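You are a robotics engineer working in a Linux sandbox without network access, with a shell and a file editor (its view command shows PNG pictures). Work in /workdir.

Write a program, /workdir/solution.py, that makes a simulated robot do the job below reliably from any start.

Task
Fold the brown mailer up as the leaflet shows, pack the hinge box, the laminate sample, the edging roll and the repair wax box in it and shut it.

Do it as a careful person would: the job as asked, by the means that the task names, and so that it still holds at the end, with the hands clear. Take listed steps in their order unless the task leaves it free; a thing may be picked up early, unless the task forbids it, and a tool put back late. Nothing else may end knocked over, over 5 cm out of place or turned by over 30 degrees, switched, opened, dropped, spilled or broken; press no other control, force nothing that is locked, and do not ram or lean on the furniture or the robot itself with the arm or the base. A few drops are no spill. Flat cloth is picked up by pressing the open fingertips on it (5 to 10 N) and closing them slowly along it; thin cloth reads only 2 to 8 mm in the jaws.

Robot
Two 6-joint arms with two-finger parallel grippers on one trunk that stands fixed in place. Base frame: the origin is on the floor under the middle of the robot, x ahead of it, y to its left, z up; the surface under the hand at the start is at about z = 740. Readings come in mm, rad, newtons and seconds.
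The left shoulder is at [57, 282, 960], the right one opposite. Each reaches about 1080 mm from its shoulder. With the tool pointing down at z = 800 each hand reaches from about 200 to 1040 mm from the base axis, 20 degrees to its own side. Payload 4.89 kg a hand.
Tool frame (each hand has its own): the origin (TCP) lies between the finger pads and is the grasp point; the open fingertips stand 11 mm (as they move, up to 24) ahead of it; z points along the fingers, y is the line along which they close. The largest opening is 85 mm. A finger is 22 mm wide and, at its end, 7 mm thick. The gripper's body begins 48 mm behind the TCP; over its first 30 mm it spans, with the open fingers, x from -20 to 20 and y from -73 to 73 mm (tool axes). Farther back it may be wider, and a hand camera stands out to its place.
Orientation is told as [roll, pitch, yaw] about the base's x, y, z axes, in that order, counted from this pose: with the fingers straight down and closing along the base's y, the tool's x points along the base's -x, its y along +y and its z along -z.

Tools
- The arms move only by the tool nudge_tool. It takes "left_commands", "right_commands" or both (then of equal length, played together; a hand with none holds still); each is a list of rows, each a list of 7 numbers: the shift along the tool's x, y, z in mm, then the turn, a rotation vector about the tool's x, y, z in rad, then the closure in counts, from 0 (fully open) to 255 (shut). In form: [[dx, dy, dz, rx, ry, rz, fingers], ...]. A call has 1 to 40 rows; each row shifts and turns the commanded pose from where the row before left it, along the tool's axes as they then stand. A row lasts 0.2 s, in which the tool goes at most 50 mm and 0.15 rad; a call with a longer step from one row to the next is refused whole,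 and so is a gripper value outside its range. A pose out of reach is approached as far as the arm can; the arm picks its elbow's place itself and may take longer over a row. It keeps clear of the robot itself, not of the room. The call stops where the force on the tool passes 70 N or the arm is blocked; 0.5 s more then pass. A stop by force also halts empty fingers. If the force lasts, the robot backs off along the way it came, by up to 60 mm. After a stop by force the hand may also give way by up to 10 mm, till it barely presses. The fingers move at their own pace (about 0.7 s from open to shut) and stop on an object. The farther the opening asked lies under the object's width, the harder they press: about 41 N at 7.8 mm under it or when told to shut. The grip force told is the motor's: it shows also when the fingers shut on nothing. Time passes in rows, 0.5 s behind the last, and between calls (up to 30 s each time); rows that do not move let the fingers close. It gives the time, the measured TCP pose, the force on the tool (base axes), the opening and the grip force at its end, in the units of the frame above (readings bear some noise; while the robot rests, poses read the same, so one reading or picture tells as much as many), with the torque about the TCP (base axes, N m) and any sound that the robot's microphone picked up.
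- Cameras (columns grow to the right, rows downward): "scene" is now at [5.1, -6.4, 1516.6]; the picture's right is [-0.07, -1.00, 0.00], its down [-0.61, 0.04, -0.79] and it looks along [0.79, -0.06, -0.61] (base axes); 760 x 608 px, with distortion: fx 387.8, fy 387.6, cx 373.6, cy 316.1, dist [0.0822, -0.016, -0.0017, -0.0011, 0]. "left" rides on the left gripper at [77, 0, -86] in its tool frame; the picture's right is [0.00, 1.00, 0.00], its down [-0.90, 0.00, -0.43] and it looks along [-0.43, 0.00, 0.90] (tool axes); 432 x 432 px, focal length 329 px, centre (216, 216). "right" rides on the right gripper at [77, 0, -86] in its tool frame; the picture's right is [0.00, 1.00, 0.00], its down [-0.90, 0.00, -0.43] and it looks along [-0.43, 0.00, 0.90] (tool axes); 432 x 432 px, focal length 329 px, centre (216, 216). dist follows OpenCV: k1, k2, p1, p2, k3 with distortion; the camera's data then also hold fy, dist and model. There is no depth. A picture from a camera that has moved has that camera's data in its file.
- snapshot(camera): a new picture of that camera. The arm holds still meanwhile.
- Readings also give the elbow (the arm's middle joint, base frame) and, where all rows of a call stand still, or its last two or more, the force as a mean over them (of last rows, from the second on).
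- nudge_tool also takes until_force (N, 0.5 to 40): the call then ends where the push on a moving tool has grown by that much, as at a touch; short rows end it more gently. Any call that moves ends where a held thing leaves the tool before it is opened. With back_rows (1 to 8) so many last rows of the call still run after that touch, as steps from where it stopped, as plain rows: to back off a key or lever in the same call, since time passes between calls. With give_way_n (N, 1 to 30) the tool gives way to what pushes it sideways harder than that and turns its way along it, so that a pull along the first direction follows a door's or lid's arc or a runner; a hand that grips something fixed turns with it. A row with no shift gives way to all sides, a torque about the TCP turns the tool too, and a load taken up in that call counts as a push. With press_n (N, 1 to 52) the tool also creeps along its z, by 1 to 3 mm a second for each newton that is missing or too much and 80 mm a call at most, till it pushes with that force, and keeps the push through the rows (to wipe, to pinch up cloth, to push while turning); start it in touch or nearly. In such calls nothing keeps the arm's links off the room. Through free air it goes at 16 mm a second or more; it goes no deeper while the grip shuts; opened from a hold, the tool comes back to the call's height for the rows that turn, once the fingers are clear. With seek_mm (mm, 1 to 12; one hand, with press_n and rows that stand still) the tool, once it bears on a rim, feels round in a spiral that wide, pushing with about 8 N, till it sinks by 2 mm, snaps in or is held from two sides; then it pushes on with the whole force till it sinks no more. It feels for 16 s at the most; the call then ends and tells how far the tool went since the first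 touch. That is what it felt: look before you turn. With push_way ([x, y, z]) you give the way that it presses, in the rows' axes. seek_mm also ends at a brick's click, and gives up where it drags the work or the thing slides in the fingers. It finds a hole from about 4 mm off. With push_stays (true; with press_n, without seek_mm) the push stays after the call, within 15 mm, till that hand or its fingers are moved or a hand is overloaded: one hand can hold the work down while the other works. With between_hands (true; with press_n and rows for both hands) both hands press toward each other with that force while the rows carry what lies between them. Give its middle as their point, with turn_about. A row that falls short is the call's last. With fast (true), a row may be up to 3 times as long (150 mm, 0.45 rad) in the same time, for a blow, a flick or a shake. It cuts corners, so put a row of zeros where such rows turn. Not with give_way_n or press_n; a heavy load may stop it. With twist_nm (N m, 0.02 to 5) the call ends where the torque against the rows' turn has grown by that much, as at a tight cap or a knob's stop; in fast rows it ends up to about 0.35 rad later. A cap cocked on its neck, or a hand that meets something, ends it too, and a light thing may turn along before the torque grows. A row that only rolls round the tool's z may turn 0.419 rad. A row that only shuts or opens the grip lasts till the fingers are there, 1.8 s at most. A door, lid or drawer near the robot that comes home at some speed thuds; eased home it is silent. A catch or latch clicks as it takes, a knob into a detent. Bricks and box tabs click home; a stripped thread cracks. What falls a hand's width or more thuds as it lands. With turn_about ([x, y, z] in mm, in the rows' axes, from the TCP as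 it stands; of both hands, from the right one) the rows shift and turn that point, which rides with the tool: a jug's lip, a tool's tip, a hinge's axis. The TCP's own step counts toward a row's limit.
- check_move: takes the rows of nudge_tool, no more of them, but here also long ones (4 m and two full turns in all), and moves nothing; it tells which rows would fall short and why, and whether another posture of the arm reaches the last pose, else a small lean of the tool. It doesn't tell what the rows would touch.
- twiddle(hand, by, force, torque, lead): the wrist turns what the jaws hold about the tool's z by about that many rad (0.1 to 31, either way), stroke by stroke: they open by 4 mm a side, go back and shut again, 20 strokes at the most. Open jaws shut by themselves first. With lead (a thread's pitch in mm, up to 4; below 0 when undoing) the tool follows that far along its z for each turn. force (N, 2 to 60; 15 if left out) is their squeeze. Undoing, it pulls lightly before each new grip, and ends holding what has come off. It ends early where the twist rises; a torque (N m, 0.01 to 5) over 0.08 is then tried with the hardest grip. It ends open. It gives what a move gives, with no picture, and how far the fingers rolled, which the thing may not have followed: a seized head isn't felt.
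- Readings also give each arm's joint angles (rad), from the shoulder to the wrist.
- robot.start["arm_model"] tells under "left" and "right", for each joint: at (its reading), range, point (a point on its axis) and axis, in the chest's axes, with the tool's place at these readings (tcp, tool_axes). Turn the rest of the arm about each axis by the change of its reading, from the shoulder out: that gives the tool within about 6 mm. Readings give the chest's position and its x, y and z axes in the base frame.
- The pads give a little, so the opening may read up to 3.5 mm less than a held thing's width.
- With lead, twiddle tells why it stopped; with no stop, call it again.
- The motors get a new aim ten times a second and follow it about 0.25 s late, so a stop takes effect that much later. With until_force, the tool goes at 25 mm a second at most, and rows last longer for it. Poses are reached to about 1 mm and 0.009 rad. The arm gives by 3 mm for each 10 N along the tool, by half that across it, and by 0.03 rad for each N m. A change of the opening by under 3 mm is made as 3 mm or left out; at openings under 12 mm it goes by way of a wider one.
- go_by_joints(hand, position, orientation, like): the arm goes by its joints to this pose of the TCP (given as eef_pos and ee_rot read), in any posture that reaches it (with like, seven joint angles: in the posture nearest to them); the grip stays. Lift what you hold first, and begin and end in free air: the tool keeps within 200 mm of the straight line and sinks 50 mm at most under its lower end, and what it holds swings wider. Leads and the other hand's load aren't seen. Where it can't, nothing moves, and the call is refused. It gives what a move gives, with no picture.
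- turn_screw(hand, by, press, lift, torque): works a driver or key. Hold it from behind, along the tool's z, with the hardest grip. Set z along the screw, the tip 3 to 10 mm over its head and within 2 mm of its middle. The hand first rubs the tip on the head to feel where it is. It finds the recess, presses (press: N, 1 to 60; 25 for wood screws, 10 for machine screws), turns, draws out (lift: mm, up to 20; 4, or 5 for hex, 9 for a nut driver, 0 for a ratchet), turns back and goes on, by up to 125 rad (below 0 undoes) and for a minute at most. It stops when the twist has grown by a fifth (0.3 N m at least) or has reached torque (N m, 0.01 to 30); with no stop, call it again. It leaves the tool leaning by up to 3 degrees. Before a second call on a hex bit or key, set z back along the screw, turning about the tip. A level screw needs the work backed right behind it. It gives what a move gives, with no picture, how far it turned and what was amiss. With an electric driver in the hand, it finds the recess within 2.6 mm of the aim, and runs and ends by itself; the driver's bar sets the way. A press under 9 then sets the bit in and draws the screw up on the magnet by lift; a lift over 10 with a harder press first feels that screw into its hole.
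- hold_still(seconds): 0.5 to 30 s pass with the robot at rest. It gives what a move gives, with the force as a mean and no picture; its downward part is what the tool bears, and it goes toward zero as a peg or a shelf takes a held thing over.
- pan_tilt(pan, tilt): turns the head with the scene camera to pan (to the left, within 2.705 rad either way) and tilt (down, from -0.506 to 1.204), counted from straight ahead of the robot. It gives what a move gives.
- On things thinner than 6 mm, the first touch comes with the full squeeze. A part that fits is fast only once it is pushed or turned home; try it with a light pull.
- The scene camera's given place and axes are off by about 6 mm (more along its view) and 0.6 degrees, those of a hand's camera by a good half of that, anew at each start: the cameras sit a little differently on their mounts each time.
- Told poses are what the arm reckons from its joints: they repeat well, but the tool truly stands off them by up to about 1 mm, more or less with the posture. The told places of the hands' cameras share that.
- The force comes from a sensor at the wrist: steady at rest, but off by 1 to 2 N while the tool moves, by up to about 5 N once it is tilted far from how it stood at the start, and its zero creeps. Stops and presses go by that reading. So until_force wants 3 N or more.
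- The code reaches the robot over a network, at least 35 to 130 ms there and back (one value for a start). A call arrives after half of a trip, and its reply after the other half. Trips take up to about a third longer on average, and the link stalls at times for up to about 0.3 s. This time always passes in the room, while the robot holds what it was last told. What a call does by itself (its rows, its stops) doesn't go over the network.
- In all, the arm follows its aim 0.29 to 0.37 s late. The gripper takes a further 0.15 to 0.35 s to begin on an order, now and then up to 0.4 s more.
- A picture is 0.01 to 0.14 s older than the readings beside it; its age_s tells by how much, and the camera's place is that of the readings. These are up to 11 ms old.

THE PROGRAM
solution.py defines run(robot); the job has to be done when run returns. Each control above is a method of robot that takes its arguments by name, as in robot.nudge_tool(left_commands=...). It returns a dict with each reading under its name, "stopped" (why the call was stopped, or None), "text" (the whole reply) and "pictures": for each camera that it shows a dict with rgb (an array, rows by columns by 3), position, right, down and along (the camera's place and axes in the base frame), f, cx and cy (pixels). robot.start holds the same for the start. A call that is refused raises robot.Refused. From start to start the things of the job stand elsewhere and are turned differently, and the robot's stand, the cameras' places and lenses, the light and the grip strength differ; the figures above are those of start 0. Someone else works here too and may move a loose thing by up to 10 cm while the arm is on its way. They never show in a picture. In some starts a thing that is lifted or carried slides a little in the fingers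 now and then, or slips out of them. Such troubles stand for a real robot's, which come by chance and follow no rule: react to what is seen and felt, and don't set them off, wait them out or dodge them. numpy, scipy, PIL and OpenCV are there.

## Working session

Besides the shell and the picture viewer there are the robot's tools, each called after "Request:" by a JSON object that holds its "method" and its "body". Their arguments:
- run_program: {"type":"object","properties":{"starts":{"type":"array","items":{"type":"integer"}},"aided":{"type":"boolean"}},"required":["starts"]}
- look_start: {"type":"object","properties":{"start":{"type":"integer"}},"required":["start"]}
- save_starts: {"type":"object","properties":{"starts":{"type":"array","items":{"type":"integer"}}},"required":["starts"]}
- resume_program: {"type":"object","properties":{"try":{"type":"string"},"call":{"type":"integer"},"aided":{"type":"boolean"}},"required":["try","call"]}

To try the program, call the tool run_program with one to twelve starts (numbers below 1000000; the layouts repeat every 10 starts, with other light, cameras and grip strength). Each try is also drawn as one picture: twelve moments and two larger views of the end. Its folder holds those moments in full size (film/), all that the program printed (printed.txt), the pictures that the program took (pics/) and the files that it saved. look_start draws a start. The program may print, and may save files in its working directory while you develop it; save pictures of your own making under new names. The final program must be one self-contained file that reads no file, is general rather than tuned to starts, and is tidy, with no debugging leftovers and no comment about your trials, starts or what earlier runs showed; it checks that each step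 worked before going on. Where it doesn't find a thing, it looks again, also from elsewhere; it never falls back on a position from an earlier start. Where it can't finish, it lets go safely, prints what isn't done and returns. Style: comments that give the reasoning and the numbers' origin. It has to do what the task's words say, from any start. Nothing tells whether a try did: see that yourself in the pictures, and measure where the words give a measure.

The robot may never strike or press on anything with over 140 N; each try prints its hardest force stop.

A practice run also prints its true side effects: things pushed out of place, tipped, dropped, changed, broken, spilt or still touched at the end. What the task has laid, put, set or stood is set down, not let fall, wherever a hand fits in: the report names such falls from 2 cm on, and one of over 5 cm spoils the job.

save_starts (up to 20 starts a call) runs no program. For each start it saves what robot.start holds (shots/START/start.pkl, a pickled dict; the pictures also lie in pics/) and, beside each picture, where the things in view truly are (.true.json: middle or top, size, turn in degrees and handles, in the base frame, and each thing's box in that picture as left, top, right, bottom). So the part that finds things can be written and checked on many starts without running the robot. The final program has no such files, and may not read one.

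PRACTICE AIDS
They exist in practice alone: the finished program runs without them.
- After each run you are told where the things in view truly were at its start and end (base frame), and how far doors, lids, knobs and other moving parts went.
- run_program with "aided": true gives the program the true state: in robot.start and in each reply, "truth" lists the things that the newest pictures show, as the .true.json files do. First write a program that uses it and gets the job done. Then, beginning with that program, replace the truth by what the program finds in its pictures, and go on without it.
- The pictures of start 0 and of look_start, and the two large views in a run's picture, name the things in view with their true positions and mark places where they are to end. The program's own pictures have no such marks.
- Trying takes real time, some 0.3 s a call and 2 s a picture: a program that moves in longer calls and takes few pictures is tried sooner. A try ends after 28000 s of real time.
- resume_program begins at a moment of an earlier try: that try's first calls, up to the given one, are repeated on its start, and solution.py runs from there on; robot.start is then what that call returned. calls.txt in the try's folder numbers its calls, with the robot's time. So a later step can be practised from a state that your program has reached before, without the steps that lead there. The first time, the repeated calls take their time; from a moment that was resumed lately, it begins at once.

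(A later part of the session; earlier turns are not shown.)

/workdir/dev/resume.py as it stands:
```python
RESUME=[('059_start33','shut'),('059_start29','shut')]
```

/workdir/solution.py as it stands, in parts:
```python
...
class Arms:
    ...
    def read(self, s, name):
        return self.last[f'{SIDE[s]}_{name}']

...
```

```bash
cd /workdir && python3 - <<'EOF'
p='src/a_geo.py'; t=open(p).read()
if not t.startswith('"""'):
    open(p,'w').write('''"""Folds a roll-end mailer from its flat blank, packs four things in it and shuts it.

The mailer is followed by fitting a model of its hinged panels to the outline in the pictures.
The blank is slid to the table's edge, where fingers can get under it, and folded in the leaflet's
order: long walls, ears, side walls, contents, wings, flap and lid. Each step is checked by sight,
by force or by the tabs' click before the next one begins.
"""
'''+t)
EOF
echo 'RESUME=[]' > dev/resume.py; ./mk final && wc solution.py && grep -n -i -E "start [0-9]|trial|tried|debug|open\(|pickle|truth|print\(" solution.py; mkdir -p keep && cp solution.py keep/final_v1.py
```

```text
 1765 11264 85304 solution.py
333:    def score(trial):
334:        return sum(float((MAILER.mask(v, trial) * e).sum()) for v, e in zip(views, evidence))
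426:    def footprint(self):
472:        foot = Item(name, size, *p[:3]).footprint() + floor * W
907:        u, v, _ = self.workplace.local(item.footprint()).T
1111:                print(f'Trying again: {trouble}.')
1438:        u, v, _ = F.local(item.footprint()).T
1447:        elif (goal.distance(item.footprint()).max() > 7 if self.inside(item) else
1495:                if goal.distance(item.footprint()).max() > 5:
1510:                print(f'The {name} slipped out of the fingers.')
1763:            print(f'Stopped: {trouble}. Not done:', '; '.join(name for name, _ in steps[done:]))
1765:    print('The mailer is folded, packed and shut.')
```

Request:
{"method": "run_program", "body": {"starts": [40,41,42,43,44,45,46,47,48,49]}}

```text
start 40: the program ran to its end; ended at 756 s after 414 calls; force stops 0; side effects: none; picture: runs/062_start40/film.png
truly, at the start (base frame, mm): brown mailer middle [732.0, -31.0, 741.0], turned -113.0 degrees; hinge box middle [770.0, 417.0, 749.0], turned -20.0 degrees; brown mailer inside top [736.0, -32.0, 743.0], turned -113.0 degrees; laminate sample middle [858.0, -321.0, 749.0], turned 146.0 degrees; edging roll middle [678.0, -456.0, 749.0], turned -45.0 degrees; repair wax box middle [623.0, 159.0, 748.0], turned -150.0 degrees; brown mailer right inner wall middle [651.0, -218.0, 741.0], turned to 0.0 degrees (shut 90.0, open 0.0); brown mailer right wall top middle [665.0, -187.0, 741.0], turned to 0.0 degrees (shut 90.0, open 0.0); brown mailer left front ear middle [696.0, 124.0, 741.0], turned to -0.0 degrees (shut 90.0, open 0.0); brown mailer right outer wall middle [679.0, -155.0, 741.0], turned to 0.0 degrees (shut 90.0, open 0.0); brown mailer right front ear middle [595.0, -112.0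, 741.0], turned to -0.0 degrees (shut 90.0, open 0.0); brown mailer front wall middle [645.0, 7.0, 741.0], turned to 0.0 degrees (shut 90.0, open 0.0); brown mailer right back ear middle [768.0, -186.0, 741.0], turned to 0.0 degrees (shut 90.0, open 0.0); brown mailer left outer wall middle [785.0, 93.0, 741.0], turned to 0.0 degrees (shut 90.0, open 0.0); brown mailer left wall top middle [799.0, 125.0, 741.0], turned to 0.0 degrees (shut 90.0, open 0.0); brown mailer left inner wall middle [813.0, 157.0, 741.0], turned to 0.0 degrees (shut 90.0, open 0.0)
truly, at the end (base frame, mm): brown mailer middle [655.0, -26.0, 741.0], turned -89.0 degrees; hinge box middle [690.0, 13.0, 752.0], turned -89.0 degrees; brown mailer inside top [659.0, -26.0, 743.0], turned -89.0 degrees; laminate sample middle [692.0, -71.0, 752.0], turned -89.0 degrees; edging roll middle [635.0, -59.0, 752.0], turned -44.0 degrees; repair wax box middle [634.0, 19.0, 751.0], turned -88.0 degrees; brown mailer left wall top middle [653.0, 74.0, 804.0], turned to 91.6 degrees (shut 90.0, open 0.0); brown mailer right wall top middle [657.0, -126.0, 804.0], turned to 91.7 degrees (shut 90.0, open 0.0); brown mailer left outer wall middle [653.0, 78.0, 773.0], turned to 89.6 degrees (shut 90.0, open 0.0); brown mailer right outer wall middle [657.0, -129.0, 773.0], turned to 89.6 degrees (shut 90.0, open 0.0); brown mailer left lid wing middle [654.0, 65.0, 779.0], turned to 93.9 degrees (shut 90.0, open 0.0); brown mailer left inner wall middle [653.0, 71.0, 773.0], turned to 87.7 degrees (shut 90.0, open 0.0); brown mailer right lid wing middle [657.0, -117.0, 779.0], turned to 93.2 degrees (shut 90.0, open 0.0); brown mailer right inner wall middle [657.0, -122.0, 773.0], turned to 87.7 degrees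 (shut 90.0, open 0.0); brown mailer lid middle [656.0, -26.0, 802.0], turned to 91.2 degrees (shut 90.0, open 0.0); brown mailer tuck flap middle [594.0, -27.0, 772.0], turned to 88.3 degrees (shut 90.0, open 0.0)
truly, parts that move: brown mailer right inner wall turns from 90 (shut) to 0 (open) degrees: 0 at the start, 0 to 109 on the way, 87.7 at the end; brown mailer right wall top turns from 90 (shut) to 0 (open) degrees: 0 at the start, 0 to 94.1 on the way, 91.7 at the end; brown mailer left front ear turns from 90 (shut) to 0 (open) degrees: -0 at the start, -78.9 to 159.3 on the way, 89.6 at the end; brown mailer right outer wall turns from 90 (shut) to 0 (open) degrees: 0 at the start, 0 to 90.4 on the way, 89.6 at the end; brown mailer right front ear turns from 90 (shut) to 0 (open) degrees: -0 at the start, -75.9 to 156.6 on the way, 89.6 at the end; brown mailer front wall turns from 90 (shut) to 0 (open) degrees: 0 at the start, -1.8 to 161.8 on the way, 89.5 at the end; brown mailer right back ear turns from 90 (shut) to 0 (open) degrees: 0 at the start, -78.9 to 160.1 on the way, 89.6 at the end; brown mailer left outer wall turns from 90 (shut) to 0 (open) degrees: 0 at the start, 0 to 90.5 on the way, 89.6 at the end
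The mailer is folded, packed and shut.

start 41: the program ran to its end; ended at 503 s after 277 calls; force stops 0; side effects: none; picture: runs/062_start41/film.png
truly, at the start (base frame, mm): brown mailer middle [753.0, -91.0, 741.0], turned -112.0 degrees; hinge box middle [892.0, 211.0, 749.0], turned 38.0 degrees; brown mailer inside top [757.0, -93.0, 743.0], turned -112.0 degrees; laminate sample middle [969.0, -405.0, 749.0], turned -93.0 degrees; edging roll middle [825.0, -462.0, 749.0], turned -170.0 degrees; repair wax box middle [750.0, 348.0, 748.0], turned 64.0 degrees; brown mailer right inner wall middle [678.0, -281.0, 741.0], turned to 0.0 degrees (shut 90.0, open 0.0); brown mailer right wall top middle [690.0, -249.0, 741.0], turned to 0.0 degrees (shut 90.0, open 0.0); brown mailer right front ear middle [618.0, -176.0, 741.0], turned to -0.0 degrees (shut 90.0, open 0.0); brown mailer right outer wall middle [703.0, -217.0, 741.0], turned to 0.0 degrees (shut 90.0, open 0.0); brown mailer right back ear middle [793.0, -246.0, 741.0], turned to 0.0 degrees (shut 90.0, open 0.0); brown mailer left front ear middle [714.0, 63.0, 741.0], turned to -0.0 degrees (shut 90.0, open 0.0); brown mailer front wall middle [665.0, -56.0, 741.0], turned to 0.0 degrees (shut 90.0, open 0.0); brown mailer right lid wing middle [888.0, -270.0, 741.0], turned to 0.0 degrees (shut 90.0, open 0.0); brown mailer left wall top middle [817.0, 66.0, 741.0], turned to 0.0 degrees (shut 90.0, open 0.0); brown mailer left inner wall middle [829.0, 98.0, 741.0], turned to 0.0 degrees (shut 90.0, open 0.0)
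truly, at the end (base frame, mm): brown mailer middle [702.0, -85.0, 741.0], turned -89.0 degrees; hinge box middle [736.0, -46.0, 752.0], turned -88.0 degrees; brown mailer inside top [706.0, -85.0, 743.0], turned -89.0 degrees; laminate sample middle [978.0, -456.0, 749.0], turned -93.0 degrees; edging roll middle [825.0, -462.0, 749.0], turned -170.0 degrees; repair wax box middle [680.0, -40.0, 751.0], turned 93.0 degrees; brown mailer left wall top middle [700.0, 16.0, 804.0], turned to 92.4 degrees (shut 90.0, open 0.0); brown mailer left lid wing middle [792.0, 33.0, 862.0], turned to 1.3 degrees (shut 90.0, open 0.0); brown mailer left front ear middle [665.0, 15.0, 771.0], turned to 89.6 degrees (shut 90.0, open 0.0); brown mailer left outer wall middle [700.0, 19.0, 773.0], turned to 89.6 degrees (shut 90.0, open 0.0); brown mailer left inner wall middle [700.0, 12.0, 773.0], turned to 87.0 degrees (shut 90.0, open 0.0); brown mailer lid middle [795.0, -82.0, 860.0], turned to -26.2 degrees (shut 90.0, open 0.0); brown mailer tuck flap middle [836.0, -81.0, 941.0], turned to -0.0 degrees (shut 90.0, open 0.0); brown mailer front wall middle [638.0, -86.0, 773.0], turned to 90.6 degrees (shut 90.0, open 0.0); brown mailer back wall middle [766.0, -83.0, 773.0], turned to 89.4 degrees (shut 90.0, open 0.0); brown mailer right wall top middle [704.0, -185.0, 804.0], turned to 93.1 degrees (shut 90.0, open 0.0)
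truly, parts that move: brown mailer right inner wall turns from 90 (shut) to 0 (open) degrees: 0 at the start, 0 to 109.5 on the way, 86.3 at the end; brown mailer right wall top turns from 90 (shut) to 0 (open) degrees: 0 at the start, 0 to 94.9 on the way, 93.1 at the end; brown mailer right front ear turns from 90 (shut) to 0 (open) degrees: -0 at the start, -75.2 to 158.8 on the way, 89.6 at the end; brown mailer right outer wall turns from 90 (shut) to 0 (open) degrees: 0 at the start, 0 to 90.4 on the way, 89.6 at the end; brown mailer right back ear turns from 90 (shut) to 0 (open) degrees: 0 at the start, -78.9 to 157.4 on the way, 89.6 at the end; brown mailer left front ear turns from 90 (shut) to 0 (open) degrees: -0 at the start, -78.9 to 159.6 on the way, 89.6 at the end; brown mailer front wall turns from 90 (shut) to 0 (open) degrees: 0 at the start, -2 to 161.7 on the way, 90.6 at the end; brown mailer right lid wing turns from 90 (shut) to 0 (open) degrees: 0 at the start, -19.3 to 55 on the way, -4.2 at the end
Stopped: a pose is out of reach. Not done: pack the third thing; pack the fourth thing; fold the right wing; fold the left wing; fold the tuck flap; lower the lid; tuck the flap in and shut the lid

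start 42: the program ran to its end; ended at 758 s after 412 calls; force stops 0; side effects: none; picture: runs/062_start42/film.png
truly, at the start (base frame, mm): brown mailer middle [762.0, -21.0, 741.0], turned -123.0 degrees; hinge box middle [907.0, 308.0, 749.0], turned -68.0 degrees; brown mailer inside top [766.0, -23.0, 743.0], turned -123.0 degrees; laminate sample middle [806.0, -443.0, 749.0], turned -57.0 degrees; edging roll middle [721.0, -332.0, 749.0], turned -97.0 degrees; repair wax box middle [638.0, 191.0, 748.0], turned 31.0 degrees; brown mailer right inner wall middle [650.0, -191.0, 741.0], turned to 0.0 degrees (shut 90.0, open 0.0); brown mailer right wall top middle [669.0, -162.0, 741.0], turned to 0.0 degrees (shut 90.0, open 0.0); brown mailer left front ear middle [754.0, 139.0, 741.0], turned to -0.0 degrees (shut 90.0, open 0.0); brown mailer right outer wall middle [688.0, -133.0, 741.0], turned to 0.0 degrees (shut 90.0, open 0.0); brown mailer right front ear middle [613.0, -76.0, 741.0], turned to -0.0 degrees (shut 90.0, open 0.0); brown mailer right back ear middle [770.0, -180.0, 741.0], turned to 0.0 degrees (shut 90.0, open 0.0); brown mailer front wall middle [683.0, 32.0, 741.0], turned to 0.0 degrees (shut 90.0, open 0.0); brown mailer left wall top middle [856.0, 121.0, 741.0], turned to 0.0 degrees (shut 90.0, open 0.0); brown mailer left outer wall middle [837.0, 92.0, 741.0], turned to 0.0 degrees (shut 90.0, open 0.0); brown mailer left inner wall middle [875.0, 150.0, 741.0], turned to 0.0 degrees (shut 90.0, open 0.0)
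truly, at the end (base frame, mm): brown mailer middle [654.0, -25.0, 741.0], turned -88.0 degrees; hinge box middle [689.0, 15.0, 752.0], turned -88.0 degrees; brown mailer inside top [658.0, -25.0, 743.0], turned -88.0 degrees; laminate sample middle [692.0, -66.0, 752.0], turned 92.0 degrees; edging roll middle [635.0, -58.0, 752.0], turned -96.0 degrees; repair wax box middle [633.0, 20.0, 751.0], turned 93.0 degrees; brown mailer right wall top middle [658.0, -126.0, 804.0], turned to 92.1 degrees (shut 90.0, open 0.0); brown mailer left wall top middle [651.0, 75.0, 804.0], turned to 91.6 degrees (shut 90.0, open 0.0); brown mailer right outer wall middle [658.0, -129.0, 773.0], turned to 89.6 degrees (shut 90.0, open 0.0); brown mailer left outer wall middle [651.0, 78.0, 773.0], turned to 89.6 degrees (shut 90.0, open 0.0); brown mailer right inner wall middle [658.0, -122.0, 773.0], turned to 87.2 degrees (shut 90.0, open 0.0); brown mailer right lid wing middle [658.0, -116.0, 779.0], turned to 94.2 degrees (shut 90.0, open 0.0); brown mailer left lid wing middle [652.0, 66.0, 779.0], turned to 92.2 degrees (shut 90.0, open 0.0); brown mailer left inner wall middle [651.0, 71.0, 773.0], turned to 87.8 degrees (shut 90.0, open 0.0); brown mailer lid middle [655.0, -25.0, 802.0], turned to 91.3 degrees (shut 90.0, open 0.0); brown mailer tuck flap middle [593.0, -28.0, 772.0], turned to 88.2 degrees (shut 90.0, open 0.0)
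truly, parts that move: brown mailer right inner wall turns from 90 (shut) to 0 (open) degrees: 0 at the start, 0 to 105 on the way, 87.2 at the end; brown mailer right wall top turns from 90 (shut) to 0 (open) degrees: 0 at the start, 0 to 94 on the way, 92.1 at the end; brown mailer left front ear turns from 90 (shut) to 0 (open) degrees: -0 at the start, -78.9 to 159.5 on the way, 89.6 at the end; brown mailer right outer wall turns from 90 (shut) to 0 (open) degrees: 0 at the start, 0 to 90.4 on the way, 89.6 at the end; brown mailer right front ear turns from 90 (shut) to 0 (open) degrees: -0 at the start, -77.2 to 158.9 on the way, 89.6 at the end; brown mailer right back ear turns from 90 (shut) to 0 (open) degrees: 0 at the start, -78.9 to 159.3 on the way, 89.6 at the end; brown mailer front wall turns from 90 (shut) to 0 (open) degrees: 0 at the start, -1.8 to 161.7 on the way, 89.6 at the end; brown mailer left wall top turns from 90 (shut) to 0 (open) degrees: 0 at the start, 0 to 94.1 on the way, 91.6 at the end
The mailer is folded, packed and shut.

start 43: the program ran to its end; ended at 784 s after 425 calls; force stops 0; side effects: none; picture: runs/062_start43/film.png
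truly, at the start (base frame, mm): brown mailer middle [749.0, -76.0, 741.0], turned -103.0 degrees; hinge box middle [742.0, 239.0, 749.0], turned -61.0 degrees; brown mailer inside top [753.0, -77.0, 743.0], turned -103.0 degrees; laminate sample middle [735.0, -385.0, 749.0], turned -33.0 degrees; edging roll middle [958.0, -440.0, 749.0], turned 101.0 degrees; repair wax box middle [966.0, 193.0, 748.0], turned 21.0 degrees; brown mailer right inner wall middle [702.0, -275.0, 741.0], turned to 0.0 degrees (shut 90.0, open 0.0); brown mailer right wall top middle [710.0, -242.0, 741.0], turned to 0.0 degrees (shut 90.0, open 0.0); brown mailer right outer wall middle [718.0, -208.0, 741.0], turned to 0.0 degrees (shut 90.0, open 0.0); brown mailer right front ear middle [627.0, -180.0, 741.0], turned to -0.0 degrees (shut 90.0, open 0.0); brown mailer left front ear middle [687.0, 71.0, 741.0], turned to -0.0 degrees (shut 90.0, open 0.0); brown mailer right back ear middle [811.0, -223.0, 741.0], turned to 0.0 degrees (shut 90.0, open 0.0); brown mailer front wall middle [656.0, -54.0, 741.0], turned to 0.0 degrees (shut 90.0, open 0.0); brown mailer left outer wall middle [780.0, 55.0, 741.0], turned to 0.0 degrees (shut 90.0, open 0.0); brown mailer left wall top middle [788.0, 89.0, 741.0], turned to 0.0 degrees (shut 90.0, open 0.0); brown mailer left inner wall middle [796.0, 122.0, 741.0], turned to 0.0 degrees (shut 90.0, open 0.0)
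truly, at the end (base frame, mm): brown mailer middle [705.0, -80.0, 741.0], turned -89.0 degrees; hinge box middle [739.0, -41.0, 752.0], turned -89.0 degrees; brown mailer inside top [709.0, -80.0, 743.0], turned -89.0 degrees; laminate sample middle [742.0, -122.0, 752.0], turned 91.0 degrees; edging roll middle [686.0, -112.0, 752.0], turned 103.0 degrees; repair wax box middle [684.0, -35.0, 751.0], turned 92.0 degrees; brown mailer right wall top middle [706.0, -180.0, 804.0], turned to 91.6 degrees (shut 90.0, open 0.0); brown mailer left wall top middle [704.0, 21.0, 804.0], turned to 91.6 degrees (shut 90.0, open 0.0); brown mailer right outer wall middle [706.0, -183.0, 773.0], turned to 89.6 degrees (shut 90.0, open 0.0); brown mailer left outer wall middle [704.0, 24.0, 773.0], turned to 89.6 degrees (shut 90.0, open 0.0); brown mailer right inner wall middle [706.0, -176.0, 773.0], turned to 87.7 degrees (shut 90.0, open 0.0); brown mailer right lid wing middle [706.0, -170.0, 779.0], turned to 93.4 degrees (shut 90.0, open 0.0); brown mailer left lid wing middle [704.0, 11.0, 779.0], turned to 92.6 degrees (shut 90.0, open 0.0); brown mailer left inner wall middle [704.0, 17.0, 773.0], turned to 87.7 degrees (shut 90.0, open 0.0); brown mailer lid middle [706.0, -80.0, 802.0], turned to 91.3 degrees (shut 90.0, open 0.0); brown mailer tuck flap middle [644.0, -80.0, 772.0], turned to 88.2 degrees (shut 90.0, open 0.0)
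truly, parts that move: brown mailer right inner wall turns from 90 (shut) to 0 (open) degrees: 0 at the start, 0 to 106.9 on the way, 87.7 at the end; brown mailer right wall top turns from 90 (shut) to 0 (open) degrees: 0 at the start, 0 to 94 on the way, 91.6 at the end; brown mailer right outer wall turns from 90 (shut) to 0 (open) degrees: 0 at the start, 0 to 90.4 on the way, 89.6 at the end; brown mailer right front ear turns from 90 (shut) to 0 (open) degrees: -0 at the start, -76.6 to 158.5 on the way, 89.6 at the end; brown mailer left front ear turns from 90 (shut) to 0 (open) degrees: -0 at the start, -78.9 to 159.6 on the way, 89.6 at the end; brown mailer right back ear turns from 90 (shut) to 0 (open) degrees: 0 at the start, -78.9 to 158.1 on the way, 89.6 at the end; brown mailer front wall turns from 90 (shut) to 0 (open) degrees: 0 at the start, -2.1 to 161.8 on the way, 89.6 at the end; brown mailer left outer wall turns from 90 (shut) to 0 (open) degrees: 0 at the start, 0 to 90.5 on the way, 89.6 at the end
The mailer is folded, packed and shut.

start 44: the program ran to its end; ended at 756 s after 405 calls; force stops 0; side effects: none; picture: runs/062_start44/film.png
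truly, at the start (base frame, mm): brown mailer middle [745.0, 28.0, 741.0], turned -101.0 degrees; hinge box middle [750.0, 361.0, 749.0], turned -165.0 degrees; brown mailer inside top [749.0, 28.0, 743.0], turned -101.0 degrees; laminate sample middle [797.0, -330.0, 749.0], turned -84.0 degrees; edging roll middle [701.0, -380.0, 749.0], turned 41.0 degrees; repair wax box middle [930.0, 274.0, 748.0], turned 171.0 degrees; brown mailer right inner wall middle [706.0, -172.0, 741.0], turned to 0.0 degrees (shut 90.0, open 0.0); brown mailer right wall top middle [713.0, -138.0, 741.0], turned to 0.0 degrees (shut 90.0, open 0.0); brown mailer right outer wall middle [719.0, -104.0, 741.0], turned to 0.0 degrees (shut 90.0, open 0.0); brown mailer right back ear middle [813.0, -116.0, 741.0], turned to 0.0 degrees (shut 90.0, open 0.0); brown mailer right front ear middle [628.0, -80.0, 741.0], turned to -0.0 degrees (shut 90.0, open 0.0); brown mailer right lid wing middle [910.0, -121.0, 741.0], turned to 0.0 degrees (shut 90.0, open 0.0); brown mailer left front ear middle [678.0, 173.0, 741.0], turned to -0.0 degrees (shut 90.0, open 0.0); brown mailer front wall middle [652.0, 47.0, 741.0], turned to 0.0 degrees (shut 90.0, open 0.0); brown mailer back wall middle [839.0, 10.0, 741.0], turned to -0.0 degrees (shut 90.0, open 0.0); brown mailer left outer wall middle [771.0, 161.0, 741.0], turned to 0.0 degrees (shut 90.0, open 0.0)
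truly, at the end (base frame, mm): brown mailer right wall top middle [703.0, -77.0, 804.0], turned to 92.5 degrees (shut 90.0, open 0.0); brown mailer left wall top middle [704.0, 124.0, 804.0], turned to 91.6 degrees (shut 90.0, open 0.0); brown mailer right outer wall middle [703.0, -80.0, 773.0], turned to 89.6 degrees (shut 90.0, open 0.0); brown mailer left outer wall middle [704.0, 127.0, 773.0], turned to 89.6 degrees (shut 90.0, open 0.0); brown mailer right lid wing middle [703.0, -67.0, 779.0], turned to 93.0 degrees (shut 90.0, open 0.0); brown mailer right inner wall middle [703.0, -73.0, 773.0], turned to 86.8 degrees (shut 90.0, open 0.0); brown mailer left lid wing middle [704.0, 114.0, 779.0], turned to 93.0 degrees (shut 90.0, open 0.0); brown mailer left inner wall middle [704.0, 120.0, 773.0], turned to 87.7 degrees (shut 90.0, open 0.0); brown mailer lid middle [704.0, 23.0, 802.0], turned to 91.2 degrees (shut 90.0, open 0.0); brown mailer tuck flap middle [642.0, 24.0, 772.0], turned to 88.3 degrees (shut 90.0, open 0.0); brown mailer front wall middle [639.0, 24.0, 773.0], turned to 89.5 degrees (shut 90.0, open 0.0); brown mailer back wall middle [767.0, 23.0, 773.0], turned to 90.9 degrees (shut 90.0, open 0.0); leaflet middle [1100.0, 406.0, 873.0], turned -88.0 degrees
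truly, parts that move: brown mailer right inner wall turns from 90 (shut) to 0 (open) degrees: 0 at the start, 0 to 108.2 on the way, 86.8 at the end; brown mailer right wall top turns from 90 (shut) to 0 (open) degrees: 0 at the start, 0 to 94 on the way, 92.5 at the end; brown mailer right outer wall turns from 90 (shut) to 0 (open) degrees: 0 at the start, 0 to 90.4 on the way, 89.6 at the end; brown mailer right back ear turns from 90 (shut) to 0 (open) degrees: 0 at the start, -78.9 to 158.3 on the way, 89.6 at the end; brown mailer right front ear turns from 90 (shut) to 0 (open) degrees: -0 at the start, -77.7 to 158.2 on the way, 89.6 at the end; brown mailer right lid wing turns from 90 (shut) to 0 (open) degrees: 0 at the start, -14.6 to 160.7 on the way, 93 at the end; brown mailer left front ear turns from 90 (shut) to 0 (open) degrees: -0 at the start, -78.9 to 159.6 on the way, 89.6 at the end; brown mailer front wall turns from 90 (shut) to 0 (open) degrees: 0 at the start, -2 to 161.6 on the way, 89.5 at the end
The mailer is folded, packed and shut.

start 45: the program ran to its end; ended at 742 s after 403 calls; force stops 0; side effects: none; picture: runs/062_start45/film.png
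truly, at the start (base frame, mm): brown mailer middle [734.0, -28.0, 741.0], turned -91.0 degrees; hinge box middle [767.0, 327.0, 749.0], turned 34.0 degrees; brown mailer inside top [738.0, -28.0, 743.0], turned -91.0 degrees; laminate sample middle [781.0, -321.0, 749.0], turned -92.0 degrees; edging roll middle [647.0, -285.0, 749.0], turned 45.0 degrees; repair wax box middle [648.0, 302.0, 748.0], turned -20.0 degrees; brown mailer right inner wall middle [731.0, -232.0, 741.0], turned to 0.0 degrees (shut 90.0, open 0.0); brown mailer right wall top middle [732.0, -198.0, 741.0], turned to 0.0 degrees (shut 90.0, open 0.0); brown mailer right front ear middle [638.0, -156.0, 741.0], turned to -0.0 degrees (shut 90.0, open 0.0); brown mailer right outer wall middle [732.0, -163.0, 741.0], turned to 0.0 degrees (shut 90.0, open 0.0); brown mailer right back ear middle [826.0, -158.0, 741.0], turned to 0.0 degrees (shut 90.0, open 0.0); brown mailer front wall middle [638.0, -27.0, 741.0], turned to 0.0 degrees (shut 90.0, open 0.0); brown mailer left front ear middle [641.0, 102.0, 741.0], turned to -0.0 degrees (shut 90.0, open 0.0); brown mailer back wall middle [829.0, -29.0, 741.0], turned to -0.0 degrees (shut 90.0, open 0.0); brown mailer right lid wing middle [923.0, -146.0, 741.0], turned to 0.0 degrees (shut 90.0, open 0.0); brown mailer left inner wall middle [736.0, 176.0, 741.0], turned to 0.0 degrees (shut 90.0, open 0.0)
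truly, at the end (base frame, mm): brown mailer left wall top middle [652.0, 119.0, 804.0], turned to 91.6 degrees (shut 90.0, open 0.0); brown mailer right wall top middle [656.0, -82.0, 804.0], turned to 91.8 degrees (shut 90.0, open 0.0); brown mailer left outer wall middle [652.0, 122.0, 773.0], turned to 89.6 degrees (shut 90.0, open 0.0); brown mailer right outer wall middle [656.0, -85.0, 773.0], turned to 89.6 degrees (shut 90.0, open 0.0); brown mailer left lid wing middle [653.0, 110.0, 779.0], turned to 92.2 degrees (shut 90.0, open 0.0); brown mailer left inner wall middle [652.0, 115.0, 773.0], turned to 87.7 degrees (shut 90.0, open 0.0); brown mailer right lid wing middle [656.0, -72.0, 779.0], turned to 92.7 degrees (shut 90.0, open 0.0); brown mailer right inner wall middle [656.0, -78.0, 773.0], turned to 87.5 degrees (shut 90.0, open 0.0); brown mailer lid middle [655.0, 19.0, 802.0], turned to 91.4 degrees (shut 90.0, open 0.0); brown mailer tuck flap middle [593.0, 17.0, 772.0], turned to 88.1 degrees (shut 90.0, open 0.0); brown mailer front wall middle [590.0, 17.0, 773.0], turned to 89.6 degrees (shut 90.0, open 0.0); brown mailer back wall middle [718.0, 20.0, 773.0], turned to 90.7 degrees (shut 90.0, open 0.0); leaflet middle [1052.0, 395.0, 873.0], turned -91.0 degrees
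truly, parts that move: brown mailer right inner wall turns from 90 (shut) to 0 (open) degrees: 0 at the start, 0 to 103.7 on the way, 87.5 at the end; brown mailer right wall top turns from 90 (shut) to 0 (open) degrees: 0 at the start, 0 to 94 on the way, 91.8 at the end; brown mailer right front ear turns from 90 (shut) to 0 (open) degrees: -0 at the start, -76.8 to 157.7 on the way, 89.6 at the end; brown mailer right outer wall turns from 90 (shut) to 0 (open) degrees: 0 at the start, 0 to 90.4 on the way, 89.6 at the end; brown mailer right back ear turns from 90 (shut) to 0 (open) degrees: 0 at the start, -78.9 to 158.8 on the way, 89.6 at the end; brown mailer front wall turns from 90 (shut) to 0 (open) degrees: 0 at the start, -1.9 to 161.6 on the way, 89.6 at the end; brown mailer left front ear turns from 90 (shut) to 0 (open) degrees: -0 at the start, -78.9 to 158.7 on the way, 89.6 at the end; brown mailer back wall turns from 90 (shut) to 0 (open) degrees: -0 at the start, -0.7 to 161.9 on the way, 90.7 at the end
The mailer is folded, packed and shut.

start 46: the program ran to its end; ended at 759 s after 425 calls; force stops 0; side effects: none; picture: runs/062_start46/film.png
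truly, at the start (base frame, mm): brown mailer middle [717.0, 27.0, 741.0], turned -103.0 degrees; hinge box middle [700.0, 378.0, 749.0], turned 67.0 degrees; brown mailer inside top [721.0, 26.0, 743.0], turned -103.0 degrees; laminate sample middle [778.0, -335.0, 749.0], turned 136.0 degrees; edging roll middle [846.0, -241.0, 749.0], turned 57.0 degrees; repair wax box middle [884.0, 230.0, 748.0], turned 13.0 degrees; brown mailer left front ear middle [655.0, 173.0, 741.0], turned to -0.0 degrees (shut 90.0, open 0.0); brown mailer right inner wall middle [670.0, -172.0, 741.0], turned to 0.0 degrees (shut 90.0, open 0.0); brown mailer right wall top middle [678.0, -139.0, 741.0], turned to 0.0 degrees (shut 90.0, open 0.0); brown mailer left inner wall middle [764.0, 225.0, 741.0], turned to 0.0 degrees (shut 90.0, open 0.0); brown mailer left wall top middle [756.0, 192.0, 741.0], turned to 0.0 degrees (shut 90.0, open 0.0); brown mailer left outer wall middle [748.0, 158.0, 741.0], turned to 0.0 degrees (shut 90.0, open 0.0); brown mailer right front ear middle [596.0, -77.0, 741.0], turned to -0.0 degrees (shut 90.0, open 0.0); brown mailer front wall middle [624.0, 49.0, 741.0], turned to 0.0 degrees (shut 90.0, open 0.0); brown mailer right outer wall middle [686.0, -105.0, 741.0], turned to 0.0 degrees (shut 90.0, open 0.0); brown mailer right back ear middle [779.0, -120.0, 741.0], turned to 0.0 degrees (shut 90.0, open 0.0)
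truly, at the end (base frame, mm): brown mailer left wall top middle [654.0, 121.0, 804.0], turned to 91.6 degrees (shut 90.0, open 0.0); brown mailer right wall top middle [657.0, -79.0, 804.0], turned to 91.6 degrees (shut 90.0, open 0.0); brown mailer left outer wall middle [654.0, 125.0, 773.0], turned to 89.6 degrees (shut 90.0, open 0.0); brown mailer left lid wing middle [654.0, 112.0, 779.0], turned to 93.7 degrees (shut 90.0, open 0.0); brown mailer right outer wall middle [657.0, -82.0, 773.0], turned to 89.6 degrees (shut 90.0, open 0.0); brown mailer left inner wall middle [654.0, 117.0, 773.0], turned to 87.7 degrees (shut 90.0, open 0.0); brown mailer right lid wing middle [657.0, -70.0, 779.0], turned to 91.1 degrees (shut 90.0, open 0.0); brown mailer right inner wall middle [657.0, -75.0, 773.0], turned to 87.7 degrees (shut 90.0, open 0.0); brown mailer lid middle [656.0, 21.0, 802.0], turned to 91.2 degrees (shut 90.0, open 0.0); brown mailer tuck flap middle [594.0, 20.0, 772.0], turned to 88.4 degrees (shut 90.0, open 0.0); brown mailer front wall middle [591.0, 20.0, 773.0], turned to 89.4 degrees (shut 90.0, open 0.0); brown mailer back wall middle [719.0, 22.0, 773.0], turned to 90.9 degrees (shut 90.0, open 0.0); leaflet middle [1053.0, 398.0, 873.0], turned -91.0 degrees
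truly, parts that move: brown mailer left front ear turns from 90 (shut) to 0 (open) degrees: -0 at the start, -78.9 to 159.2 on the way, 89.6 at the end; brown mailer right inner wall turns from 90 (shut) to 0 (open) degrees: 0 at the start, 0 to 109.6 on the way, 87.7 at the end; brown mailer right wall top turns from 90 (shut) to 0 (open) degrees: 0 at the start, 0 to 94 on the way, 91.6 at the end; brown mailer left inner wall turns from 90 (shut) to 0 (open) degrees: 0 at the start, 0 to 116.7 on the way, 87.7 at the end; brown mailer left wall top turns from 90 (shut) to 0 (open) degrees: 0 at the start, 0 to 94.1 on the way, 91.6 at the end; brown mailer left outer wall turns from 90 (shut) to 0 (open) degrees: 0 at the start, 0 to 90.4 on the way, 89.6 at the end; brown mailer right front ear turns from 90 (shut) to 0 (open) degrees: -0 at the start, -76.5 to 158 on the way, 89.6 at the end; brown mailer front wall turns from 90 (shut) to 0 (open) degrees: 0 at the start, -2 to 161.6 on the way, 89.4 at the end
The mailer is folded, packed and shut.

start 47: the program ran to its end; ended at 722 s after 372 calls; force stops 0; side effects: none; picture: runs/062_start47/film.png
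truly, at the start (base frame, mm): brown mailer middle [734.0, 18.0, 741.0], turned -83.0 degrees; hinge box middle [859.0, 376.0, 749.0], turned -54.0 degrees; brown mailer inside top [738.0, 19.0, 743.0], turned -83.0 degrees; laminate sample middle [687.0, -276.0, 749.0], turned 160.0 degrees; edging roll middle [808.0, -338.0, 749.0], turned 38.0 degrees; repair wax box middle [718.0, 317.0, 748.0], turned -7.0 degrees; brown mailer left inner wall middle [710.0, 221.0, 741.0], turned to 0.0 degrees (shut 90.0, open 0.0); brown mailer left front ear middle [625.0, 135.0, 741.0], turned to -0.0 degrees (shut 90.0, open 0.0); brown mailer left wall top middle [714.0, 187.0, 741.0], turned to 0.0 degrees (shut 90.0, open 0.0); brown mailer left outer wall middle [718.0, 152.0, 741.0], turned to 0.0 degrees (shut 90.0, open 0.0); brown mailer right inner wall middle [758.0, -185.0, 741.0], turned to 0.0 degrees (shut 90.0, open 0.0); brown mailer left back ear middle [812.0, 157.0, 741.0], turned to 0.0 degrees (shut 90.0, open 0.0); brown mailer right wall top middle [754.0, -151.0, 741.0], turned to 0.0 degrees (shut 90.0, open 0.0); brown mailer front wall middle [639.0, 7.0, 741.0], turned to 0.0 degrees (shut 90.0, open 0.0); brown mailer right front ear middle [656.0, -121.0, 741.0], turned to -0.0 degrees (shut 90.0, open 0.0); brown mailer right outer wall middle [750.0, -116.0, 741.0], turned to 0.0 degrees (shut 90.0, open 0.0)
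truly, at the end (base frame, mm): brown mailer middle [655.0, 18.0, 741.0], turned -88.0 degrees; brown mailer left wall top middle [652.0, 118.0, 804.0], turned to 93.1 degrees (shut 90.0, open 0.0); brown mailer right wall top middle [658.0, -82.0, 804.0], turned to 92.2 degrees (shut 90.0, open 0.0); brown mailer left outer wall middle [652.0, 121.0, 773.0], turned to 89.6 degrees (shut 90.0, open 0.0); brown mailer right outer wall middle [659.0, -86.0, 773.0], turned to 89.6 degrees (shut 90.0, open 0.0); brown mailer left lid wing middle [652.0, 108.0, 779.0], turned to 93.9 degrees (shut 90.0, open 0.0); brown mailer left inner wall middle [652.0, 114.0, 773.0], turned to 86.3 degrees (shut 90.0, open 0.0); brown mailer right inner wall middle [658.0, -78.0, 773.0], turned to 87.1 degrees (shut 90.0, open 0.0); brown mailer right lid wing middle [658.0, -72.0, 779.0], turned to 93.9 degrees (shut 90.0, open 0.0); brown mailer lid middle [656.0, 18.0, 802.0], turned to 91.1 degrees (shut 90.0, open 0.0); brown mailer tuck flap middle [594.0, 16.0, 772.0], turned to 88.5 degrees (shut 90.0, open 0.0); brown mailer front wall middle [591.0, 16.0, 773.0], turned to 89.3 degrees (shut 90.0, open 0.0); brown mailer back wall middle [719.0, 20.0, 773.0], turned to 91.0 degrees (shut 90.0, open 0.0)
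truly, parts that move: brown mailer left inner wall turns from 90 (shut) to 0 (open) degrees: 0 at the start, 0 to 110.6 on the way, 86.3 at the end; brown mailer left front ear turns from 90 (shut) to 0 (open) degrees: -0 at the start, -78.9 to 159.3 on the way, 89.6 at the end; brown mailer left wall top turns from 90 (shut) to 0 (open) degrees: 0 at the start, 0 to 94.4 on the way, 93.1 at the end; brown mailer left outer wall turns from 90 (shut) to 0 (open) degrees: 0 at the start, 0 to 90.4 on the way, 89.6 at the end; brown mailer right inner wall turns from 90 (shut) to 0 (open) degrees: 0 at the start, 0 to 109.3 on the way, 87.1 at the end; brown mailer left back ear turns from 90 (shut) to 0 (open) degrees: 0 at the start, -78.5 to 157 on the way, 89.6 at the end; brown mailer right wall top turns from 90 (shut) to 0 (open) degrees: 0 at the start, 0 to 94.3 on the way, 92.2 at the end; brown mailer front wall turns from 90 (shut) to 0 (open) degrees: 0 at the start, -1.8 to 161.8 on the way, 89.3 at the end
The mailer is folded, packed and shut.

start 48: the program ran to its end; ended at 917 s after 519 calls; force stops 0; side effects: none; picture: runs/062_start48/film.png
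truly, at the start (base frame, mm): brown mailer middle [877.0, -80.0, 741.0], turned 132.0 degrees; hinge box middle [694.0, 195.0, 749.0], turned 69.0 degrees; brown mailer inside top [874.0, -83.0, 743.0], turned 132.0 degrees; laminate sample middle [847.0, -392.0, 749.0], turned -133.0 degrees; edging roll middle [740.0, -442.0, 749.0], turned 10.0 degrees; repair wax box middle [801.0, 174.0, 748.0], turned 15.0 degrees; brown mailer right inner wall middle [741.0, 73.0, 741.0], turned to 0.0 degrees (shut 90.0, open 0.0); brown mailer tuck flap middle [667.0, -266.0, 741.0], turned to -0.0 degrees (shut 90.0, open 0.0); brown mailer left lid wing middle [810.0, -293.0, 741.0], turned to 0.0 degrees (shut 90.0, open 0.0); brown mailer right wall top middle [764.0, 47.0, 741.0], turned to 0.0 degrees (shut 90.0, open 0.0); brown mailer lid middle [735.0, -206.0, 741.0], turned to 0.0 degrees (shut 90.0, open 0.0); brown mailer right outer wall middle [787.0, 21.0, 741.0], turned to 0.0 degrees (shut 90.0, open 0.0); brown mailer right back ear middle [721.0, -46.0, 741.0], turned to 0.0 degrees (shut 90.0, open 0.0); brown mailer right front ear middle [862.0, 78.0, 741.0], turned to -0.0 degrees (shut 90.0, open 0.0); brown mailer left back ear middle [891.0, -239.0, 741.0], turned to 0.0 degrees (shut 90.0, open 0.0); brown mailer back wall middle [805.0, -144.0, 741.0], turned to -0.0 degrees (shut 90.0, open 0.0)
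truly, at the end (base frame, mm): brown mailer middle [654.0, -72.0, 741.0], turned -89.0 degrees; hinge box middle [689.0, -33.0, 752.0], turned -89.0 degrees; brown mailer inside top [658.0, -72.0, 743.0], turned -89.0 degrees; laminate sample middle [689.0, -116.0, 752.0], turned -89.0 degrees; edging roll middle [634.0, -106.0, 752.0], turned 16.0 degrees; repair wax box middle [631.0, -28.0, 751.0], turned 92.0 degrees; brown mailer left wall top middle [653.0, 28.0, 804.0], turned to 93.0 degrees (shut 90.0, open 0.0); brown mailer right wall top middle [655.0, -172.0, 804.0], turned to 92.7 degrees (shut 90.0, open 0.0); brown mailer left outer wall middle [653.0, 32.0, 773.0], turned to 89.6 degrees (shut 90.0, open 0.0); brown mailer right outer wall middle [655.0, -176.0, 773.0], turned to 89.6 degrees (shut 90.0, open 0.0); brown mailer left lid wing middle [654.0, 19.0, 779.0], turned to 91.8 degrees (shut 90.0, open 0.0); brown mailer left inner wall middle [653.0, 24.0, 773.0], turned to 86.3 degrees (shut 90.0, open 0.0); brown mailer right lid wing middle [655.0, -163.0, 779.0], turned to 92.3 degrees (shut 90.0, open 0.0); brown mailer right inner wall middle [655.0, -168.0, 773.0], turned to 86.6 degrees (shut 90.0, open 0.0); brown mailer lid middle [655.0, -72.0, 802.0], turned to 91.2 degrees (shut 90.0, open 0.0); brown mailer tuck flap middle [593.0, -73.0, 772.0], turned to 88.4 degrees (shut 90.0, open 0.0)
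truly, parts that move: brown mailer right inner wall turns from 90 (shut) to 0 (open) degrees: 0 at the start, 0 to 101.5 on the way, 86.6 at the end; brown mailer tuck flap turns from 90 (shut) to 0 (open) degrees: -0 at the start, -0 to 112.7 on the way, 88.4 at the end; brown mailer left lid wing turns from 90 (shut) to 0 (open) degrees: 0 at the start, 0 to 158.5 on the way, 91.8 at the end; brown mailer right wall top turns from 90 (shut) to 0 (open) degrees: 0 at the start, 0 to 93.9 on the way, 92.7 at the end; brown mailer lid turns from 90 (shut) to 0 (open) degrees: 0 at the start, -54.2 to 91.2 on the way, 91.2 at the end; brown mailer right outer wall turns from 90 (shut) to 0 (open) degrees: 0 at the start, 0 to 90.4 on the way, 89.6 at the end; brown mailer right back ear turns from 90 (shut) to 0 (open) degrees: 0 at the start, -78.9 to 157.2 on the way, 89.6 at the end; brown mailer right front ear turns from 90 (shut) to 0 (open) degrees: -0 at the start, -76.7 to 159.7 on the way, 89.6 at the end
The mailer is folded, packed and shut.

start 49: the program ran to its end; ended at 895 s after 485 calls; force stops 0; side effects: none; picture: runs/062_start49/film.png
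truly, at the start (base frame, mm): brown mailer middle [774.0, -227.0, 741.0], turned 7.0 degrees; hinge box middle [718.0, 123.0, 749.0], turned -128.0 degrees; brown mailer inside top [773.0, -223.0, 743.0], turned 7.0 degrees; laminate sample middle [825.0, -482.0, 749.0], turned 9.0 degrees; edging roll middle [711.0, -457.0, 749.0], turned -171.0 degrees; repair wax box middle [764.0, 251.0, 748.0], turned 131.0 degrees; brown mailer left front ear middle [658.0, -337.0, 741.0], turned to -0.0 degrees (shut 90.0, open 0.0); brown mailer tuck flap middle [738.0, 50.0, 741.0], turned to -0.0 degrees (shut 90.0, open 0.0); brown mailer left inner wall middle [571.0, -253.0, 741.0], turned to -0.0 degrees (shut 90.0, open 0.0); brown mailer left wall top middle [605.0, -249.0, 741.0], turned to -0.0 degrees (shut 90.0, open 0.0); brown mailer left lid wing middle [634.0, -53.0, 741.0], turned to 0.0 degrees (shut 90.0, open 0.0); brown mailer left outer wall middle [640.0, -244.0, 741.0], turned to -0.0 degrees (shut 90.0, open 0.0); brown mailer lid middle [749.0, -39.0, 741.0], turned to 0.0 degrees (shut 90.0, open 0.0); brown mailer front wall middle [786.0, -322.0, 741.0], turned to 0.0 degrees (shut 90.0, open 0.0); brown mailer left back ear middle [634.0, -150.0, 741.0], turned to 0.0 degrees (shut 90.0, open 0.0)
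truly, at the end (base frame, mm): brown mailer middle [654.0, -129.0, 741.0], turned -89.0 degrees; hinge box middle [688.0, -89.0, 752.0], turned 91.0 degrees; brown mailer inside top [658.0, -129.0, 743.0], turned -89.0 degrees; laminate sample middle [691.0, -171.0, 752.0], turned 91.0 degrees; edging roll middle [635.0, -162.0, 752.0], turned -169.0 degrees; repair wax box middle [631.0, -83.0, 751.0], turned 92.0 degrees; brown mailer right wall top middle [656.0, -230.0, 804.0], turned to 91.7 degrees (shut 90.0, open 0.0); brown mailer left wall top middle [652.0, -29.0, 804.0], turned to 91.4 degrees (shut 90.0, open 0.0); brown mailer right outer wall middle [656.0, -233.0, 773.0], turned to 89.6 degrees (shut 90.0, open 0.0); brown mailer left outer wall middle [652.0, -26.0, 773.0], turned to 89.6 degrees (shut 90.0, open 0.0); brown mailer right lid wing middle [656.0, -220.0, 779.0], turned to 93.5 degrees (shut 90.0, open 0.0); brown mailer right inner wall middle [656.0, -226.0, 773.0], turned to 87.7 degrees (shut 90.0, open 0.0); brown mailer left lid wing middle [653.0, -38.0, 779.0], turned to 91.4 degrees (shut 90.0, open 0.0); brown mailer lid middle [655.0, -129.0, 802.0], turned to 91.3 degrees (shut 90.0, open 0.0); brown mailer tuck flap middle [593.0, -131.0, 772.0], turned to 88.3 degrees (shut 90.0, open 0.0); brown mailer front wall middle [590.0, -131.0, 773.0], turned to 89.5 degrees (shut 90.0, open 0.0)
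truly, parts that move: brown mailer left front ear turns from 90 (shut) to 0 (open) degrees: -0 at the start, -78.9 to 158.7 on the way, 89.6 at the end; brown mailer tuck flap turns from 90 (shut) to 0 (open) degrees: -0 at the start, -0 to 112.2 on the way, 88.3 at the end; brown mailer left inner wall turns from 90 (shut) to 0 (open) degrees: -0 at the start, -0 to 112.3 on the way, 88 at the end; brown mailer left wall top turns from 90 (shut) to 0 (open) degrees: -0 at the start, -0 to 93.6 on the way, 91.4 at the end; brown mailer left lid wing turns from 90 (shut) to 0 (open) degrees: 0 at the start, 0 to 158 on the way, 91.4 at the end; brown mailer left outer wall turns from 90 (shut) to 0 (open) degrees: -0 at the start, -0 to 90.5 on the way, 89.6 at the end; brown mailer lid turns from 90 (shut) to 0 (open) degrees: 0 at the start, -52.3 to 91.3 on the way, 91.3 at the end; brown mailer front wall turns from 90 (shut) to 0 (open) degrees: 0 at the start, -2 to 161.8 on the way, 89.5 at the end
The mailer is folded, packed and shut.
```

```bash
cd /workdir && ls && ls runs | tail -15 && tail -15 runs/062_start41/calls.txt | cut -c1-300 && cat runs/062_start41/printed.txt | tail -20 && cmp solution.py keep/final_v1.py && wc -l src/*.py solution.py
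```

```text
__pycache__
dev
final_run.py
keep
mk
pics
runs
shots
solution.py
src
start0
059_start36
059_start38
059_start39
060_start33
061_start29
062_start40
062_start41
062_start42
062_start43
062_start44
062_start45
062_start46
062_start47
062_start48
062_start49
263 484.9 s nudge_tool
264 488.6 s nudge_tool
265 489.7 s nudge_tool
266 489.8 s check_move
267 493.6 s nudge_tool
268 493.7 s snapshot
269 493.8 s check_move
270 495.7 s nudge_tool
271 495.8 s snapshot
272 497.3 s nudge_tool
273 498.6 s nudge_tool
274 499.5 s nudge_tool
275 500.4 s nudge_tool
276 501.6 s nudge_tool
277 502.9 s nudge_tool
Stopped: a pose is out of reach. Not done: pack the third thing; pack the fourth thing; fold the right wing; fold the left wing; fold the tuck flap; lower the lid; tuck the flap in and shut the lid
   112 src/a_geo.py
   243 src/b_see.py
   152 src/c_find.py
   175 src/d_arms.py
   341 src/e_lay.py
   311 src/f_fold.py
   183 src/g_pack.py
   235 src/h_shut.py
  1765 solution.py
  3517 total
```

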